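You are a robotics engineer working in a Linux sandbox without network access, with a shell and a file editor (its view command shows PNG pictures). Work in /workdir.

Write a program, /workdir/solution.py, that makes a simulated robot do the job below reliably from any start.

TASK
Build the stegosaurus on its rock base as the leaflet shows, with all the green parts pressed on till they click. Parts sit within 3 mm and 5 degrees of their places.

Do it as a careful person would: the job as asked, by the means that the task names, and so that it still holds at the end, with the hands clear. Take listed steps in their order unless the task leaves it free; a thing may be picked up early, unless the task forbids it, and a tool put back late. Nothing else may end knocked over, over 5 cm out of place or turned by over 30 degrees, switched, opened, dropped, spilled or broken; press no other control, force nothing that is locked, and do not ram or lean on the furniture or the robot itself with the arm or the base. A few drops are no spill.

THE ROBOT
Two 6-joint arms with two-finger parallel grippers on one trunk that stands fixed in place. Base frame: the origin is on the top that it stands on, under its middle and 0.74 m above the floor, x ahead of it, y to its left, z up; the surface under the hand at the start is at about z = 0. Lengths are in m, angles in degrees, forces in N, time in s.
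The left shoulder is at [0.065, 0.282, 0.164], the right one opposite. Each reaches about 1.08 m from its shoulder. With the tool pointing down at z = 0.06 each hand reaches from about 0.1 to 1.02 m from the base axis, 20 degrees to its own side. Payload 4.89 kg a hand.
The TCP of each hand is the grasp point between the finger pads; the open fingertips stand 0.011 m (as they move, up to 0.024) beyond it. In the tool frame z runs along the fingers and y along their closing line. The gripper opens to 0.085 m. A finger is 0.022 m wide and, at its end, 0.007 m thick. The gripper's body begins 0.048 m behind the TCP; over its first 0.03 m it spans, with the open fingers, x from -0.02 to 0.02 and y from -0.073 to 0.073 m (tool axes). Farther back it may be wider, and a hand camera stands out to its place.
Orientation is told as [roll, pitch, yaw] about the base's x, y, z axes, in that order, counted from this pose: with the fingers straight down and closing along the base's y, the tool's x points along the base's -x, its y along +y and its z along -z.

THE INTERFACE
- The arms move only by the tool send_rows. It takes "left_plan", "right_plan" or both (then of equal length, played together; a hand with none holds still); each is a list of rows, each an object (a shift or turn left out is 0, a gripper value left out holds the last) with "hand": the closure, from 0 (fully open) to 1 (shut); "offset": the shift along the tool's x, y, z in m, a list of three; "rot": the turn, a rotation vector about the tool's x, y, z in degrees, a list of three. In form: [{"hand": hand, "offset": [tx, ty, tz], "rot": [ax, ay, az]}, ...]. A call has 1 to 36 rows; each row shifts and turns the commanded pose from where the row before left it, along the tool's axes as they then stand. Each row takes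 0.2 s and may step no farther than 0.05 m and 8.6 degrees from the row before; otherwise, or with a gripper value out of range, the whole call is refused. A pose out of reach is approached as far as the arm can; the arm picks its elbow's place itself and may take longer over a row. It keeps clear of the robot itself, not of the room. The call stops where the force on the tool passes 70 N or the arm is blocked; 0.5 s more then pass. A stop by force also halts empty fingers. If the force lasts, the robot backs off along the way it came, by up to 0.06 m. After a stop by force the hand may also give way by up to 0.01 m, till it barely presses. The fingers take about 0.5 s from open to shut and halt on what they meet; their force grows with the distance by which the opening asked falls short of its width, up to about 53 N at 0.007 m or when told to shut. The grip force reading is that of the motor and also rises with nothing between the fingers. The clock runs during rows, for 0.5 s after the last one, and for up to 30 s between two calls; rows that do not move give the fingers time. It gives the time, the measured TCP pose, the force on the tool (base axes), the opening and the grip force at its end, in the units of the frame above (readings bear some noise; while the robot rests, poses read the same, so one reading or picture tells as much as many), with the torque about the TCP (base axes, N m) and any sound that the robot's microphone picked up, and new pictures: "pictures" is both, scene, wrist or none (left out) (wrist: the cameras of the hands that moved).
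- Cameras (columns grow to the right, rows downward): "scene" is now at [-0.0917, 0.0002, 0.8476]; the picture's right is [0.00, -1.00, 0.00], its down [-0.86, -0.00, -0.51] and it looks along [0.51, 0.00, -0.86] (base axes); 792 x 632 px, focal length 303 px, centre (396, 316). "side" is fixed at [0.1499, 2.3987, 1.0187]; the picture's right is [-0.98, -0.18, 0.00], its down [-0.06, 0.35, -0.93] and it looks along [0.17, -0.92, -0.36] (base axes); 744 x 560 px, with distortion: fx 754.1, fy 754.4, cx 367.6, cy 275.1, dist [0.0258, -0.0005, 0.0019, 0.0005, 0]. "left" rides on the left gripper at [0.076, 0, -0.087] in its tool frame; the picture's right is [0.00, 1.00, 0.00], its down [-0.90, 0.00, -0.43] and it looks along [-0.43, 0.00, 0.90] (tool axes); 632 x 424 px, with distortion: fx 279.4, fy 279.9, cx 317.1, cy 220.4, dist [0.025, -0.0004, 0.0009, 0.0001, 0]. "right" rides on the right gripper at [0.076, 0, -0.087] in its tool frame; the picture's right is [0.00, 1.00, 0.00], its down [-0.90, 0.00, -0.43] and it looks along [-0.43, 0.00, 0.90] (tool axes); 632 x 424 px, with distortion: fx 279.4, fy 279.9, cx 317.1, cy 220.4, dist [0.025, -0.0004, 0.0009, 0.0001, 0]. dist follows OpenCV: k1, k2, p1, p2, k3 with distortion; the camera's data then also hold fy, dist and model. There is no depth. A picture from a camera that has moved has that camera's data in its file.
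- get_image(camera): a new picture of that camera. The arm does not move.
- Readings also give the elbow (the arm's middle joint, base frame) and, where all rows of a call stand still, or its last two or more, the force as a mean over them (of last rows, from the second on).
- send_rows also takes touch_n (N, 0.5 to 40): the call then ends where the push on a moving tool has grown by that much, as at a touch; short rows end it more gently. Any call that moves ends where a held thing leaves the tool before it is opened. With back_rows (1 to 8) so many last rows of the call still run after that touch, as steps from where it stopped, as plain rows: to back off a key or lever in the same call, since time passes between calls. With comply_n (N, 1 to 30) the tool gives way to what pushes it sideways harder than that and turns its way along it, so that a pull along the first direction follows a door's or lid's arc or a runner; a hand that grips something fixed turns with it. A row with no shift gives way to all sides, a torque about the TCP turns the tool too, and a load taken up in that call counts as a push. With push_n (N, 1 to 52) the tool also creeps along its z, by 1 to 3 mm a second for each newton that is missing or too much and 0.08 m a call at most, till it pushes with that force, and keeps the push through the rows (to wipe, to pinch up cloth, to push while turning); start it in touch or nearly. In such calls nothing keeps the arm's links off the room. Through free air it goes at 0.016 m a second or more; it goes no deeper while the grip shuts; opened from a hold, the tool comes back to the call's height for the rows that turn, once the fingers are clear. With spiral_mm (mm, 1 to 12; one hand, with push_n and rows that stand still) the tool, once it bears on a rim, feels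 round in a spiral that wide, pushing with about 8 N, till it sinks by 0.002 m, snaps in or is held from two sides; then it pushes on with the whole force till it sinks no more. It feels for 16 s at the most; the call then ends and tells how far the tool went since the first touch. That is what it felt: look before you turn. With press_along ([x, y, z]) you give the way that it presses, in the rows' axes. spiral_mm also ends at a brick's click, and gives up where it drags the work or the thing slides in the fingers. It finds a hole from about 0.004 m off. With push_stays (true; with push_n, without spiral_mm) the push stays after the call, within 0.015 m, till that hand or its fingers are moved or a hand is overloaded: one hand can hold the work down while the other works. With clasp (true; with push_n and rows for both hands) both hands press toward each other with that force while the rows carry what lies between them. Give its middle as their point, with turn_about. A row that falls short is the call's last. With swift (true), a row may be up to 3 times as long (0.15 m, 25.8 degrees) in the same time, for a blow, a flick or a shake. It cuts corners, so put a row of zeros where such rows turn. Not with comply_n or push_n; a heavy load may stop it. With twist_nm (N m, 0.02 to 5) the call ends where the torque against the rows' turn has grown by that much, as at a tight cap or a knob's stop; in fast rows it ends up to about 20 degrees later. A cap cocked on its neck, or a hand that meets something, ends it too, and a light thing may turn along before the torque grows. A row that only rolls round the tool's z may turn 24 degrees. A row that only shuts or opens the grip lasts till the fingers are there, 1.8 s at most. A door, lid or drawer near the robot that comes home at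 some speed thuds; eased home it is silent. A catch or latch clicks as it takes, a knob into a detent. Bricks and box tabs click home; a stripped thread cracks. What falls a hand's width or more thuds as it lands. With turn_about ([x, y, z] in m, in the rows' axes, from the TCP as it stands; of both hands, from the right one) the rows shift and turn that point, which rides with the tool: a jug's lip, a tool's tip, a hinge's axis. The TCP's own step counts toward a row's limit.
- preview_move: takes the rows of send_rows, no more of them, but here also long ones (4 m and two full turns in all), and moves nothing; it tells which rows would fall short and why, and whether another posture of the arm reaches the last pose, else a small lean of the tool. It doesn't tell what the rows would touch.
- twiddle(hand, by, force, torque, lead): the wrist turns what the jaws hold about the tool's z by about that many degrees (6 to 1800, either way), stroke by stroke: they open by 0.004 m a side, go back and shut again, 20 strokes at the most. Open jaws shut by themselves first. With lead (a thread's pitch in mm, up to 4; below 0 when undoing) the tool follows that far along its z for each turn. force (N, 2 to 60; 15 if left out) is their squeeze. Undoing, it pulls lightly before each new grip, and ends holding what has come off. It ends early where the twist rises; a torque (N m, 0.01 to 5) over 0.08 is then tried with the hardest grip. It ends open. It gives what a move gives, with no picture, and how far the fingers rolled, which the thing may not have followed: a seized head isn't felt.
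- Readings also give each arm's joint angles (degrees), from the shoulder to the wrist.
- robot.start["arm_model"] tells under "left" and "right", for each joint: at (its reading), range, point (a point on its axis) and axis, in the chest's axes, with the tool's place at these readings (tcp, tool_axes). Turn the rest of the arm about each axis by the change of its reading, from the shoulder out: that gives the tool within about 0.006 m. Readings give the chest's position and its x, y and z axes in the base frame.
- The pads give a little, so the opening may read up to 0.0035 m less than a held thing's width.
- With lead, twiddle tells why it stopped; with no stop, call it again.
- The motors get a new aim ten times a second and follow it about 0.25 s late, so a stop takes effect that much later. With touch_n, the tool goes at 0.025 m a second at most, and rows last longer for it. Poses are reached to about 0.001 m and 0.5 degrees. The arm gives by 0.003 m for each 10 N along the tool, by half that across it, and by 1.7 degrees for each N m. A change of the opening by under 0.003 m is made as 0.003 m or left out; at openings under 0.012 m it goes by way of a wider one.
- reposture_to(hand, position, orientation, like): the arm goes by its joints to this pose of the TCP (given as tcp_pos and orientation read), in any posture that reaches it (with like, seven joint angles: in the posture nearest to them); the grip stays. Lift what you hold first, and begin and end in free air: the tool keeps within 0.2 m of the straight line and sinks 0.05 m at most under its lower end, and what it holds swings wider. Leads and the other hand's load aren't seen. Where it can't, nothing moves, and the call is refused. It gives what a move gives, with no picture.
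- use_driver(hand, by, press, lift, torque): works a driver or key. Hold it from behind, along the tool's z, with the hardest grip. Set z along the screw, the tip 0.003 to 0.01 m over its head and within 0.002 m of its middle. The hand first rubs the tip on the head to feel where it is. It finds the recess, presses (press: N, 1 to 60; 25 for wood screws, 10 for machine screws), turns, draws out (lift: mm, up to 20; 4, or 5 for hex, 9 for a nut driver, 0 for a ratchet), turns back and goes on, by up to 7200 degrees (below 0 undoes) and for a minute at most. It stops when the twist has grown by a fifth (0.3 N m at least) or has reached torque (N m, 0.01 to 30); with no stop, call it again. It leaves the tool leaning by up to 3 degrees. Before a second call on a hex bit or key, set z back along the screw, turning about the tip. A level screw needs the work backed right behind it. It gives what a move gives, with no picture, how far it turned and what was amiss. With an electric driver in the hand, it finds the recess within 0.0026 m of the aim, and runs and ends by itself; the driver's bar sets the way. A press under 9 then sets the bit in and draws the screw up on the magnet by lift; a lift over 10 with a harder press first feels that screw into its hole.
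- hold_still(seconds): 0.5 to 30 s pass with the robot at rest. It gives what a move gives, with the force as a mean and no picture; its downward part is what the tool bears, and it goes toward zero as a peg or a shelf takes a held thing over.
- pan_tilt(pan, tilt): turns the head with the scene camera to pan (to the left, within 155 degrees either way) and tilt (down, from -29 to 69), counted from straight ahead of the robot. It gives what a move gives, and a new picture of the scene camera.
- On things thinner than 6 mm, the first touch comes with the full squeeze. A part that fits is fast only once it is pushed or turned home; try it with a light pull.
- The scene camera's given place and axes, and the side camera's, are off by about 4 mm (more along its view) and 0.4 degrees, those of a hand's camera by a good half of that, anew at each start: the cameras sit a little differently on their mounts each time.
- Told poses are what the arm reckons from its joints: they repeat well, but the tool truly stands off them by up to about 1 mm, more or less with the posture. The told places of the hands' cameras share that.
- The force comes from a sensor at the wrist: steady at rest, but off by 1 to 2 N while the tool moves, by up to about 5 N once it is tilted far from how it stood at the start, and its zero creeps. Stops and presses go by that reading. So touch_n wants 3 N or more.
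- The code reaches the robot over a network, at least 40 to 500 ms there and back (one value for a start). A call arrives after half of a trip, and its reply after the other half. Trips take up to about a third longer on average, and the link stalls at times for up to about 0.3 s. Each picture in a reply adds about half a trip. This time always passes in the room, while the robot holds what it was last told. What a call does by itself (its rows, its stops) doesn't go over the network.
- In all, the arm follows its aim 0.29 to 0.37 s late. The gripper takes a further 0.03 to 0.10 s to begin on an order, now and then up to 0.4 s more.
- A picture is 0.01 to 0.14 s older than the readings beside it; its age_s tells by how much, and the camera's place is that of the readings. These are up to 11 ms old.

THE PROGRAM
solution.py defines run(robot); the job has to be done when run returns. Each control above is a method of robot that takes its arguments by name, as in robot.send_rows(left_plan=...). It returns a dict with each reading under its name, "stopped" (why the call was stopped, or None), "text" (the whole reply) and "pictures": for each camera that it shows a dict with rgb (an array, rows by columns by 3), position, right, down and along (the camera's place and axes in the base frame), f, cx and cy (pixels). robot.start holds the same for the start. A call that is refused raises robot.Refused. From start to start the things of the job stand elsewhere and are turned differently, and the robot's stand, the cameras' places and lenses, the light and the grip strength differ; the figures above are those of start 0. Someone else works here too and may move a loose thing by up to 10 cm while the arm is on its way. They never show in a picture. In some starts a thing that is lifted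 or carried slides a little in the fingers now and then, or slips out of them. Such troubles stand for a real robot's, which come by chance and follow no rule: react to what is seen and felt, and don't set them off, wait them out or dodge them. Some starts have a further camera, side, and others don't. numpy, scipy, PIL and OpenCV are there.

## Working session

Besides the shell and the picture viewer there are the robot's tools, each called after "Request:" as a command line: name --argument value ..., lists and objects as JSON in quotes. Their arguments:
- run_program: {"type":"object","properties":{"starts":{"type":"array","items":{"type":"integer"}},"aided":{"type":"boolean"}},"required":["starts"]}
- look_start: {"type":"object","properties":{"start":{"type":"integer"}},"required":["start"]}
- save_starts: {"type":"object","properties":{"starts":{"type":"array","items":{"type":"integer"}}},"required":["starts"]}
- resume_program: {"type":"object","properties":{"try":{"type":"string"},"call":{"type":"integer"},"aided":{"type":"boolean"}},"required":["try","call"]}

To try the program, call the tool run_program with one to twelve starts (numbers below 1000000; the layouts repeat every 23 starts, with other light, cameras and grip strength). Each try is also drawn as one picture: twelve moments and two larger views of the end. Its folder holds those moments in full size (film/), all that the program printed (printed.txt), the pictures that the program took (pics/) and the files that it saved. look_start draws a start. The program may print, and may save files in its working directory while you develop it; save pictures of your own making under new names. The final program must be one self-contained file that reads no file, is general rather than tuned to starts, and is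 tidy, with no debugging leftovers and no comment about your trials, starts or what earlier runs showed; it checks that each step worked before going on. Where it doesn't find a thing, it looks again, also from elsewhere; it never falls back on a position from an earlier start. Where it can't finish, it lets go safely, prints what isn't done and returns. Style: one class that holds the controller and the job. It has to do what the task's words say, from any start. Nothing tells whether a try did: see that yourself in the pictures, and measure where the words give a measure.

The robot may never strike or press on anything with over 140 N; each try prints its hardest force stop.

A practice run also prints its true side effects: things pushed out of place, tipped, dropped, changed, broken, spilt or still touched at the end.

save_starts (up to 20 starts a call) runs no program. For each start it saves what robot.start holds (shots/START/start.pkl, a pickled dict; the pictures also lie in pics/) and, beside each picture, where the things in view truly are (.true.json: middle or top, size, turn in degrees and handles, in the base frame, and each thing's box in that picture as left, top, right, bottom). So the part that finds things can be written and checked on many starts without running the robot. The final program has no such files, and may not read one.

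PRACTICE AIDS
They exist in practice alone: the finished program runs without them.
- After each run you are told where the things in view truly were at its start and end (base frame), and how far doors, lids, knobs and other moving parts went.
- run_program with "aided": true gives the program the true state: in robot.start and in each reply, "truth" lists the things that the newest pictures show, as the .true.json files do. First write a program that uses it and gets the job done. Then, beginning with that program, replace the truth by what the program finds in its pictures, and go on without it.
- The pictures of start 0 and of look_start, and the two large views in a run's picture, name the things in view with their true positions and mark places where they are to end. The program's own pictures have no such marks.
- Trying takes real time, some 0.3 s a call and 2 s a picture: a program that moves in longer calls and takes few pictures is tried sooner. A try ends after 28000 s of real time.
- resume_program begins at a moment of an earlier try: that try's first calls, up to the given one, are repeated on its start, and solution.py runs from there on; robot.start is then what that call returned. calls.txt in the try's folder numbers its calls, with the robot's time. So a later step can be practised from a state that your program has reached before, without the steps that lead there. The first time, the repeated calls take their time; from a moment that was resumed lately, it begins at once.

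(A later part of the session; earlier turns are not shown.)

View /workdir/runs/033_start43/film.png

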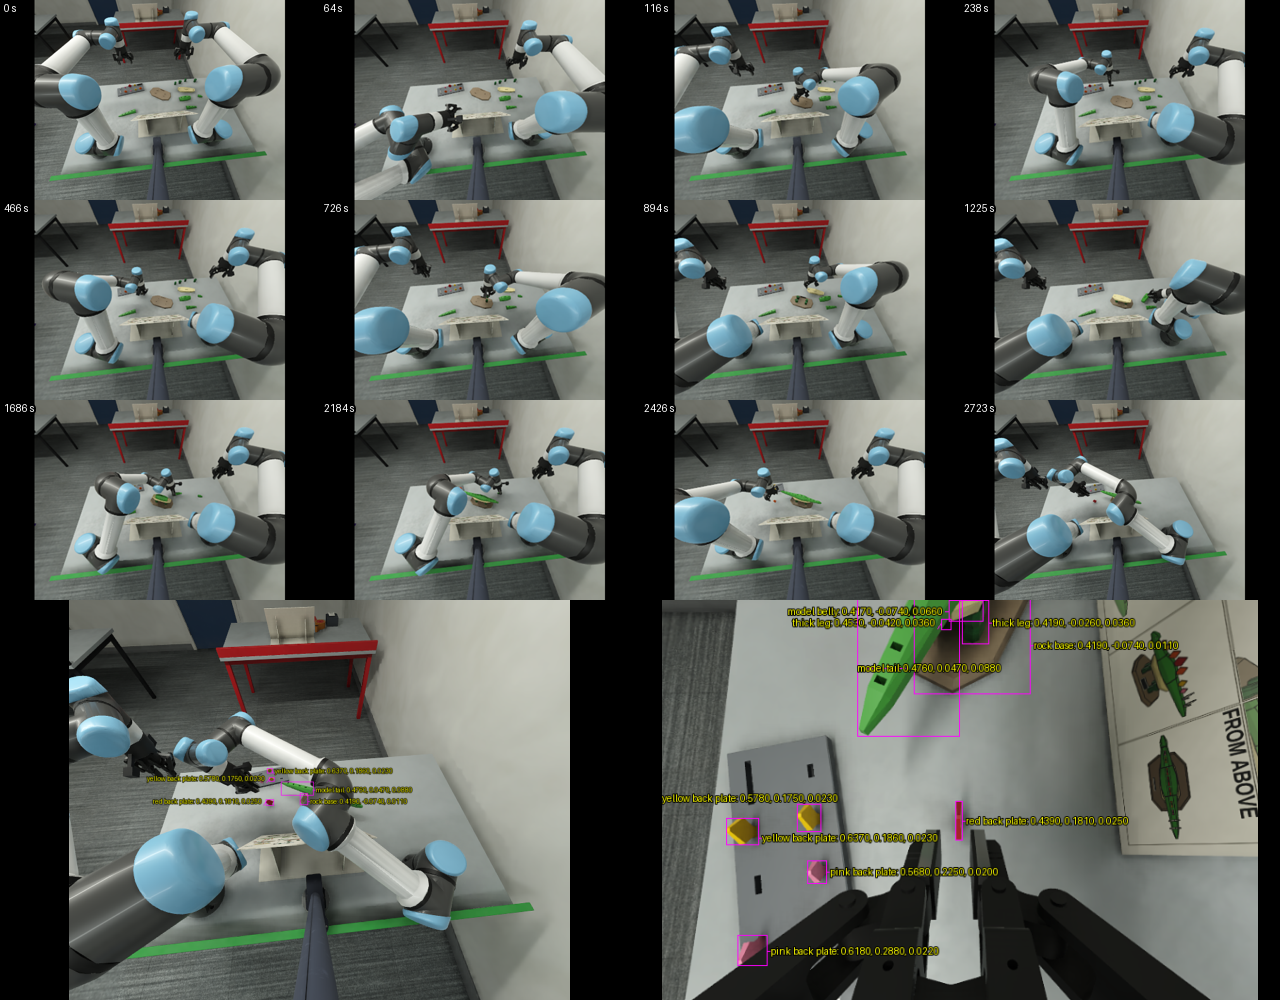

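```bash
cd /workdir; ls; ls dev; wc -l dev/core.py
```

```text
dev
pics
runs
shots
solution.py
start0
arm.py
ba.py
core.py
core_v1.py
core_v2.py
core_v3.py
core_v4.py
crop.py
exp.py
exp2.py
exp_drops.py
exp_rec.py
exp_trial.py
exp_whole.py
fit1.py
fit2.py
fit3.py
fit4.py
hdr.py
leaf.pkl
leaf.py
lib0.py
lib1.py
mk.sh
models.py
mont.py
off.py
show.py
show.sh
stat.py
state.pkl
stray.py
sv.py
tail.py
1783 dev/core.py
```

```bash
cd /workdir; sed -n 1,430p dev/core.py
```

```text
"""Builds the stegosaurus kit on its rock base. Lengths are in mm and angles in degrees."""
import re
from functools import lru_cache
from itertools import chain, islice, product
from types import SimpleNamespace as Record

import cv2
import numpy as np
from numpy.linalg import inv, norm
from scipy.spatial import ConvexHull
from scipy.spatial.transform import Rotation


# ---------------------------------------------------------------- frames

def frame(x=0.0, y=0.0, z=0.0, roll=0.0, pitch=0.0, yaw=0.0):
    pose = np.eye(4)
    pose[:3, :3] = Rotation.from_euler("xyz", [roll, pitch, yaw], degrees=True).as_matrix()
    pose[:3, 3] = x, y, z
    return pose


def unframe(pose):
    return np.r_[pose[:3, 3], Rotation.from_matrix(pose[:3, :3]).as_euler("xyz", degrees=True)]


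def apply(pose, points):
    return np.asarray(points, float) @ pose[:3, :3].T + pose[:3, 3]


def unit(vectors):
    return vectors / (norm(vectors, axis=-1, keepdims=True) + 1e-12)


def wrap(angle, period=360):
    return (angle + period / 2) % period - period / 2


def upright(pose):
    x, y, z, _, _, yaw = unframe(pose)
    return frame(x, y, z, yaw=yaw)


DOWN = np.diag([-1.0, 1.0, -1.0, 1.0])  # the tool's axes at orientation zero


# ---------------------------------------------------------------- the kit

def mirrored(*points):
    """The points (x, half width, z) on both sides of the middle plane."""
    return np.array([(x, side * y, z) for x, y, z in points for side in (1, -1)], float)


def block(x, y, length, width, low, high):
    return mirrored(*[(end * length / 2, width / 2, z) for end in (1, -1) for z in (low, high)]) + (x, y, 0)


def slot(x, y, length, width, z, slope=0.0):
    return np.array([(x + a * length / 2, y + b * width / 2, z + a * slope * length / 2)
                     for a, b in ((1, 1), (1, -1), (-1, -1), (-1, 1))])


def level(outline, z):
    return np.c_[outline, np.full(len(outline), z)]


def faces(solids):
    """The bounding planes of convex solids, padded to one array."""
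    sets = [np.unique(ConvexHull(solid).equations.round(6), axis=0) for solid in solids]
    most = max(map(len, sets))
    return np.array([np.vstack([planes] + [planes[:1]] * (most - len(planes))) for planes in sets])


def outside(planes, points):
    """How far the nearest of the points lies outside convex solids."""
    return (np.tensordot(points, planes[..., :3], (1, 2)) + planes[..., 3]).max(2).min()


def shape(solids, slots=(), colour=None, **facts):
    """A thing made of convex solids, with sample points along its edges and round its slots."""
    corners = np.vstack(solids)
    edges = [(a, b, True) for rim in slots for a, b in zip(rim, np.roll(rim, 1, axis=0))]
    for solid in solids:
        hull = ConvexHull(solid)
        for face, (triangle, neighbours) in enumerate(zip(hull.simplices, hull.neighbors)):
            for k, other in enumerate(neighbours):
                if other > face and hull.equations[face, :3] @ hull.equations[other, :3] < 0.9995:
                    edges.append((solid[triangle[k - 1]], solid[triangle[k - 2]], False))
    samples = {}
    for a, b, is_rim in edges:
        length = norm(b - a)
        count = int(max(1, (length - 1.6) / (0.9 + length / 60)))
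        margin = min(0.8 / length, 0.4)
        for t in margin + (1 - 2 * margin) * (np.arange(count) + 0.5) / count:
            point = a + t * (b - a)
            samples[tuple(point.round(2))] = (*point, *unit(b - a), is_rim)
    samples = np.array(list(samples.values()))
    middle = (corners.min(0) + corners.max(0)) / 2
    return Record(solids=solids, corners=corners, planes=faces(solids), points=samples[:, :3],
                  along=samples[:, 3:6], rim=samples[:, 6] > 0, middle=middle, colour=colour,
                  radius=norm(corners - middle, axis=1).max(), **facts)


def gap_between(one, pose, other, other_pose):
    """The gap between two shapes; below zero where they meet."""
    into = inv(pose) @ other_pose
    return min(outside(one.planes, apply(into, np.vstack([other.corners, other.points[::5]]))),
               outside(other.planes, apply(inv(into), np.vstack([one.corners, one.points[::5]]))))


def leg(*sections):
    rings = [mirrored(*[(end * x, y, z) for end in (1, -1) for x, y in ((a, b / 2), (0.55 * a, b))])
             for a, b, z in sections]
    circle = np.array([(np.cos(a), np.sin(a)) for a in np.radians(np.arange(0, 360, 30))])
    pin = np.vstack([level(3.1 * circle, 35.9), level(3.1 * circle, 42), level(2.1 * circle, 43)])
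    return shape([np.vstack(pair) for pair in zip(rings, rings[1:])] + [pin], colour="green", period=180,
                 grip=Record(x=0, tip=21, turn=90, width=2 * sections[3][0]))


def plate(colour, tab, half, waist, height):
    blade = mirrored(*[(end * x, y, z) for end in (1, -1)
                       for x, y, z in ((tab, 2.5, 10.4), (half, 2.5, waist), (1.5, 1.5, height))])
    return shape([blade, block(0, 0, 2 * tab, 5, 0, 10.41)], colour=colour, period=180,
                 grip=Record(x=0, tip=14, turn=180, width=5))


def spike():
    prong = np.array([(side * x, y, z) for side in (1, -1) for x, y, z in (
        (2.5, -2, 10), (2.5, 4, 10), (2.5, 4.7, 20.7), (2.5, 10.7, 20.7), (1, 15, 36.4), (1, 17, 36.4))])
    return shape([block(0, 0, 5, 8, 0, 10.01), prong, prong * (1, -1, 1)], colour="ivory", period=180,
                 grip=Record(x=0, tip=13, turn=90, width=5))


BOARD = frame(roll=-30.5)  # the leaflet leans back on its stand
ROCK = np.array([(-97.8, 27.9), (-46.6, 54), (65.1, 52.2), (104.2, 23.3),
                 (100.5, -32.5), (55.8, -57.7), (-79.1, -55.9), (-102.5, -18.7)])
KIT = {
    "base": shape(
        [np.vstack([level(ROCK, 14), level(1.08 * ROCK, 6), level(1.08 * ROCK, 0)])]
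        + [block(x, side * y, length, 6, 13, 20) for x, y, length in ((-45, 13.5, 8), (45, 19, 14))
           for side in (1, -1)],
        [slot(0, -46, 44.5, 5.5, 14)], outline=level(ROCK, 14), period=360),
    "rack": shape([block(0, 0, 270, 100, 0, 10.2)], outline=slot(0, 0, 270, 100, 10.2), period=180),
    "leaflet": shape([apply(BOARD, block(0, 1.5, 420, 3, 0, 297))],
                     outline=apply(BOARD, [(-210, 0, 0), (210, 0, 0), (210, 0, 297), (-210, 0, 297)]), period=360),
    "thin leg": leg((11, 8.5, 0), (11, 8.5, 10), (9, 7.5, 16), (11, 8.5, 29), (9, 8.5, 36)),
    "thick leg": leg((13, 10, 0), (13, 10, 10), (11, 9, 16), (17, 10, 29), (15, 10, 36)),
    "belly": shape(
        [mirrored((-86, 15, 24), (-50, 22, 24), (0, 27, 24), (50, 24, 24), (86, 16, 24), (-86, 14, 15),
                  (86, 16, 15), (-52, 25.5, 11), (55, 29, 12), (-66, 12, 0), (-53, 22, 0), (54, 27.7, 0),
                  (68, 15, 0))]
        + [block(x, 0, length, 12, 23, 30) for x, length in ((-71, 8), (0, 30), (71, 14))],
        colour="cream", period=360, grip=Record(x=0, tip=8, turn=0, width=56)),
    "back": shape(
        [mirrored(*[(end * x, y, z) for end in (1, -1) for x, y, z in (
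            (55, 20, 0), (55, 18, 12), (55, 7, 27), (20, 26, 0), (22, 24, 17), (18, 7, 37))])],
        [slot(-38, 0, 13.5, 5.5, 31.6, 0.27), slot(0, 0, 16.5, 5.5, 37), slot(38, 0, 13.5, 5.5, 31.6, -0.27)],
        colour="green", period=180, grip=Record(x=0, tip=3, turn=0, width=51)),
    "neck": shape(
        [mirrored((14.5, 19, 0), (14.5, 18, 12), (14.5, 7, 27), (-62, 11, 0), (-62, 11, 10), (-62, 6, 17)),
         block(-72.4, 0, 22.8, 18, 0, 4.7), block(-73, 0, 6, 9, 4, 11)],
        [slot(-40, 0, 8.5, 5.5, 19.9, 0.13), slot(-12, 0, 10.5, 5.5, 23.5, 0.13)],
        colour="green", period=360, grip=Record(x=-9, tip=3, turn=0, width=35)),
    "tail": shape(
        [mirrored((-14.5, 19, 0), (-14.5, 18, 12), (-14.5, 7, 27), (112.2, 9.8, 0), (112.2, 9.9, 7),
                  (112.2, 6.8, 15.5), (142, 3, 0), (142, 3, 4), (142, 2, 7))],
        [slot(x, 0, length, width, 25.7 - 0.091 * x, -0.091)
         for x, length, width in ((16, 10.5, 5.5), (46, 8.5, 5.5), (76, 5.5, 8.5), (104, 5.5, 8.5))],
        colour="green", period=360, grip=Record(x=9, tip=3, turn=180, width=35)),
    "head": shape(
        [mirrored((-34, 5, 0), (-37, 4, 5), (-32, 4, 11), (-12, 12, 0), (-11, 12.2, 12), (-12, 6, 20),
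                  (9.5, 11, 0), (9.5, 11, 12), (6, 6, 20))],
        colour="green", period=360, grip=Record(x=-5, tip=3, turn=0, width=24)),
    "red plate": plate("red", 8, 18, 26.4, 48.4),
    "orange plate": plate("orange", 6.5, 15, 23.4, 41.4),
    "yellow plate": plate("yellow", 5, 12, 20.4, 34.4),
    "pink plate": plate("pink", 4, 9.5, 18.3, 29.3),
    "spike": spike(),
    "plaque": shape([block(0, 0, 44, 5, 0, 8.31), block(0, 0, 52, 5, 8.3, 24.2)], colour="black", period=180,
                    grip=Record(x=0, tip=11, turn=0, width=5)),
}
RACK_SLOTS = [frame(x, y, 4.4) for x in (-100, -50, 0, 50, 100) for y in (30, -30)]

# Hue (the angle of log red/green and log blue/green), its tolerance, and the least strength.
COLOURS = {"green": (-138, 25, 0.2), "cream": (-75, 15, 0.13), "red": (2, 10, 0.3),
           "orange": (-36, 18, 0.3), "yellow": (-78, 15, 0.35), "pink": (24, 12, 0.18)}


# ---------------------------------------------------------------- the hand

STROKE = 85.0


def reach(opening):
    """How far the fingertips stand beyond the TCP."""
    return np.interp(opening, [0, 8, 17, 34, 42, 51, 68, 85], [24, 24.3, 24.1, 23.3, 22, 20.7, 16.8, 10.8])


CAMERA = block(70, 0, 60, 60, -120, -68)


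def gripper(opening):
    """Convex solids that enclose the gripper, in the tool's frame."""
    tip, pad = reach(opening), opening / 2
    finger = [block(0, pad + 3.7, 23.6, 8.5, tip - 39, tip + 0.8),
              np.vstack([block(0, pad + 7, 16, 4, tip - 9, tip - 8), block(0, pad + 18, 20, 28, tip - 50, tip - 46)]),
              np.vstack([block(0, pad + 12, 30, 28, tip - 56, tip - 38), block(0, 22, 42, 40, -90, -70),
                         block(0, pad + 28, 30, 16, tip - 62, tip - 48)])]
    return finger + [solid * (1, -1, 1) for solid in finger] + [block(0, 0, 80, 80, -140, -62)]


@lru_cache(maxsize=None)
def hand_shape(opening):
    return shape(gripper(opening) + [CAMERA])


WRIST = shape(gripper(40) + [CAMERA, block(0, 0, 124, 124, -300, -140)])


def arm_spheres(start, hand, goal):
    """Spheres (x, y, z, radius) that cover an arm with its tool at a pose."""
    model, chest = start["arm_model"][hand], 1000 * np.array(start["chest position"])
    joints = [(1000 * np.array(point) + chest, np.array(axis))
              for point, axis in zip(model["point"], model["axis"]) if any(axis)]
    rest = frame(*1000 * np.array(model["tcp"]) + chest)
    rest[:3, :3] = np.transpose(model["tool_axes"])
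    angles = np.zeros(len(joints))
    for _ in range(40):
        link, points, axes = np.eye(4), [], []
        for (point, axis), angle in zip(joints, angles):
            points.append(apply(link, point))
            axes.append(link[:3, :3] @ axis)
            turn = np.eye(4)
            turn[:3, :3] = Rotation.from_rotvec(axis * angle).as_matrix()
            link = link @ frame(*point) @ turn @ frame(*-point)
        tool, points, axes = link @ rest, np.array(points), np.array(axes)
        error = np.r_[(goal - tool)[:3, 3], 300 * Rotation.from_matrix((goal @ inv(tool))[:3, :3]).as_rotvec()]
        if norm(error) < 1:
            break
        jacobian = np.c_[np.cross(axes, tool[:3, 3] - points), 300 * axes]
        change = np.linalg.solve(jacobian @ jacobian.T + 100 * np.eye(len(joints)), jacobian @ error)
        angles += change * min(1, 0.4 / abs(change).max())
    elbow = points[2] + axes[1] * ((points[1] - points[2]) @ axes[1])
    links = [(points[0], points[1], 62), (points[1], elbow, 50), (points[2], points[3], 45),
             (points[3], points[4], 62), (points[4], points[5], 55), (points[5], apply(tool, (0, 0, -60)), 45),
             (apply(tool, (0, 0, -95)), apply(tool, (70, 0, -95)), 38)]
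    return np.vstack([np.linspace([*a, radius], [*b, radius], 15) for a, b, radius in links])


def head_grip(lean):
    """The tool's pose, relative to the head, for holding the model by it."""
    return frame(-5, 0, 7, pitch=-lean) @ frame(z=16) @ DOWN


def leaflet_gap(pose, spheres):
    local = apply(inv(pose @ BOARD), spheres[:, :3])
    return (norm(local - local.clip([-210, 0, 0], [210, 3, 297]), axis=1) - spheres[:, 3]).min()


# ---------------------------------------------------------------- pictures

def camera_pose(picture):
    left, _, right = np.linalg.svd(np.c_[picture["right"], picture["down"], picture["along"]])
    pose = np.eye(4)
    pose[:3, :3], pose[:3, 3] = left @ right, 1000 * np.asarray(picture["position"])
    return pose


def project(view, points):
    """Pixels of points in the camera's frame."""
    x, y = points[..., 0] / points[..., 2], points[..., 1] / points[..., 2]
    k1, k2, p1, p2 = view.dist[:4]
    r = np.minimum(x * x + y * y, 4)
    gain = 1 + k1 * r + k2 * r * r
    bent = np.stack([x * gain + 2 * p1 * x * y + p2 * (r + 2 * x * x),
                     y * gain + 2 * p2 * x * y + p1 * (r + 2 * y * y)], -1)
    return bent * view.focal + view.centre


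def pixels(view, points):
    return project(view, apply(inv(view.camera), points))


def point_at(view, pixel, z):
    """The point at height z that a pixel shows."""
    ray = np.r_[(pixel - view.centre) / view.focal, 1]
    for _ in range(4):
        ray[:2] += (pixel - project(view, ray)) / view.focal
    ray, eye = view.camera[:3, :3] @ ray, view.camera[:3, 3]
    return eye + ray * (z - eye[2]) / ray[2]


def sample(image, where):
    return cv2.remap(image, where.astype(np.float32), None, cv2.INTER_CUBIC)


def cast(planes, eye, rays):
    """The distance along each ray to the nearest solid, and the normal of the face that it meets."""
    slant = np.tensordot(rays, planes[..., :3], (1, 2))
    t = -(planes[..., :3] @ eye + planes[..., 3]) / np.where(abs(slant) < 1e-12, 1e-12, slant)
    entries = np.where(slant < 0, t, -np.inf)
    enter, leave = entries.max(2), np.where(slant >= 0, t, np.inf).min(2)
    enter = np.where((enter < leave) & (enter > 0), enter, np.inf)
    each, solid = np.arange(len(rays)), enter.argmin(1)
    return enter[each, solid], planes[solid, entries[each, solid].argmax(1), :3]


def visible_edges(view, kind, pose, blockers):
    """Which of a thing's edge samples show as clean edges in a view, and which of those are outlines."""
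    model = KIT[kind]
    local = apply(inv(view.camera) @ pose, model.points)
    at = project(view, local)
    size = np.array(view.image.shape[1::-1])
    index = np.flatnonzero((local[:, 2] > 20) & (at > 8).all(1) & (at < size - 8).all(1))
    eye = apply(inv(pose), view.camera[:3, 3])
    rays, distance = unit(model.points[index] - eye), norm(model.points[index] - eye, axis=1)
    across = np.cross(rays, model.along[index])
    good, across = norm(across, axis=1) > 0.3, unit(across)
    (depth_a, normal_a), (depth_b, normal_b) = (cast(model.planes, eye, rays + s * 2e-4 * across) for s in (1, -1))
    near, far = np.minimum(depth_a, depth_b), np.maximum(depth_a, depth_b)
    outline = np.isinf(far)
    good &= abs(near - distance) < np.where(outline, 1.5, 0.5)
    good &= (far > near + 1) | ((normal_a * normal_b).sum(1) < 0.95) | model.rim[index]
    for side, depth, normal in ((1, depth_a, normal_a), (-1, depth_b, normal_b)):
        depth_beside, normal_beside = cast(model.planes, eye, rays + side * 0.007 * across)
        good &= (np.isinf(depth) == np.isinf(depth_beside)) & (outline | ((normal * normal_beside).sum(1) > 0.8))
    for planes, place in blockers:
        into = inv(place) @ pose
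        for side in (1, -1):
            beside = (rays[good] + side * 0.008 * across[good]) @ into[:3, :3].T
            good[good] = cast(planes, apply(into, eye), beside)[0] > distance[good] - 1
    return index[good], (outline | model.rim[index])[good]


def find_edges(view, at, along, radius):
    """The colour edge across each expected one: its place, its normal and a weight."""
    normal = along @ [[0, 1], [-1, 0]]
    steps = np.arange(-radius - 1, radius + 1.01, 0.25)
    line = at[:, None] + normal[:, None] * steps[:, None]
    profile = sum(sample(view.image, line + k * along[:, None]) for k in (-1, 0, 1)) / 3
    slope, steps = norm(profile[:, 4:] - profile[:, :-4], axis=2), steps[2:-2]
    peak = (slope[:, 1:-1] >= slope[:, :-2]) & (slope[:, 1:-1] > slope[:, 2:])
    merit = peak * np.sqrt(slope[:, 1:-1]) * np.exp(-(steps[1:-1] / radius) ** 2)
    best, each = merit.argmax(1) + 1, np.arange(len(at))
    before, top, after = (slope[each, best + k] for k in (-1, 0, 1))
    offset = steps[best] + np.clip(0.125 * (before - after) / np.minimum(before - 2 * top + after, -1e-6), -0.2, 0.2)
    return at + normal * offset[:, None], normal, np.clip((top - 2.5) / 12, 0, 1) * (merit.max(1) > 0)


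def colour_mask(view, colour):
    red, green, blue = np.moveaxis(np.log(view.image / view.grey + 0.1), 2, 0)
    strength = np.hypot(red - green, blue - green)
    if colour == "ivory":
        around = cv2.morphologyEx(green, cv2.MORPH_OPEN, np.ones((19, 19), np.uint8))
        mask = (strength < 0.16) & (green > around + 0.1) & (green > 0.05)
    elif colour == "black":
        mask = (strength < 0.16) & (green < -0.8)
    else:
        hue, tolerance, least = COLOURS[colour]
        mask = (abs(wrap(np.degrees(np.arctan2(blue - green, red - green)) - hue)) < tolerance) & (strength > least)
    return mask.astype(np.uint8)


def silhouette(view, solids, pose, corner=(0, 0), size=None):
    mask = np.zeros(size or view.image.shape[:2], np.uint8)
    for solid in solids:
        outline = cv2.convexHull(((pixels(view, apply(pose, solid)) - corner) * 16).astype(np.int32))
        cv2.fillConvexPoly(mask, outline, 255, cv2.LINE_8, 4)
    return mask > 0


def match_blob(view, blob, corner, kind):
    """The pose of a standing part whose silhouette covers a blob best, and their overlap."""
    model = KIT[kind]
    centre = np.argwhere(blob).mean(0)[::-1] + corner
    aim = point_at(view, centre, model.middle[2])

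    def attempt(yaw):
        pose = frame(*aim, yaw=yaw) @ frame(*-model.middle)
        drawn = silhouette(view, model.solids, pose, corner, blob.shape)
        if drawn.any():
            seen = point_at(view, np.argwhere(drawn).mean(0)[::-1] + corner, model.middle[2])
            pose[:2, 3] += (aim - seen)[:2]
            drawn = silhouette(view, model.solids, pose, corner, blob.shape)
        return (drawn & blob).sum() / (drawn | blob).sum(), yaw, pose, drawn.sum()

    if not 0.5 < attempt(0)[3] / blob.sum() < 2.2:
        return None, 0.0
    coarse = max((attempt(yaw) for yaw in range(0, model.period, 12)), key=lambda result: result[0])
    best = max((attempt(coarse[1] + turn) for turn in range(-8, 9, 2)), key=lambda result: result[0])
    return best[2], best[0]


def standing_parts(view):
    """(kind, pose, overlap) of the green parts and the belly that a view shows standing on the table."""
    found = []
    for colour in ("green", "cream"):
        mask = cv2.morphologyEx(colour_mask(view, colour), cv2.MORPH_OPEN, np.ones((3, 3), np.uint8))
        for contour in cv2.findContours(mask, cv2.RETR_EXTERNAL, cv2.CHAIN_APPROX_NONE)[0]:
            x, y, width, height = cv2.boundingRect(contour)
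            if cv2.contourArea(contour) < 40 or min(x, y) < 2 or x + width > mask.shape[1] - 2:
                continue
            margin = max(width, height) // 2
            corner = np.array([x - margin, y - margin])
            blob = np.zeros((height + 2 * margin, width + 2 * margin), np.uint8)
            blob = cv2.drawContours(blob, [contour - corner], 0, 1, -1) > 0
            matches = [(kind, *match_blob(view, blob, corner, kind))
                       for kind in KIT if KIT[kind].colour == colour]
            best = max(matches, key=lambda match: match[2])
            if best[2] > 0.68:
                found.append(best)
    return found


def find_outline(views, kind, xs, ys, yaws):
    """The pose on a grid at which a large thing's outline lies best on the pictures' edges."""
    outline = KIT[kind].outline
    spans = [(a, b, int(norm(b - a) / 30) + 3) for a, b in zip(outline, np.roll(outline, 1, axis=0))]
    points = np.array([a + (b - a) * (k + 0.5) / count for a, b, count in spans for k in range(count)])
    along = np.array([unit(b - a) for a, b, count in spans for _ in range(count)])
    grid = np.stack(np.meshgrid(xs, ys, [0]), -1).reshape(-1, 1, 3)
    scores = np.zeros((len(yaws), len(grid)))
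    for view in views:
        image = np.log(cv2.GaussianBlur(view.image, (0, 0), 1.0) + 15)
        field = (((cv2.Sobel(image, -1, 1, 0) + 1j * cv2.Sobel(image, -1, 0, 1)) / 8) ** 2).mean(2)
        field = field / (abs(field) + 0.012 ** 2)
        field = np.dstack([field.real, field.imag]).astype(np.float32)
        for score, yaw in zip(scores, yaws):
            turn = frame(yaw=yaw)
            spots = grid + apply(turn, points)
```

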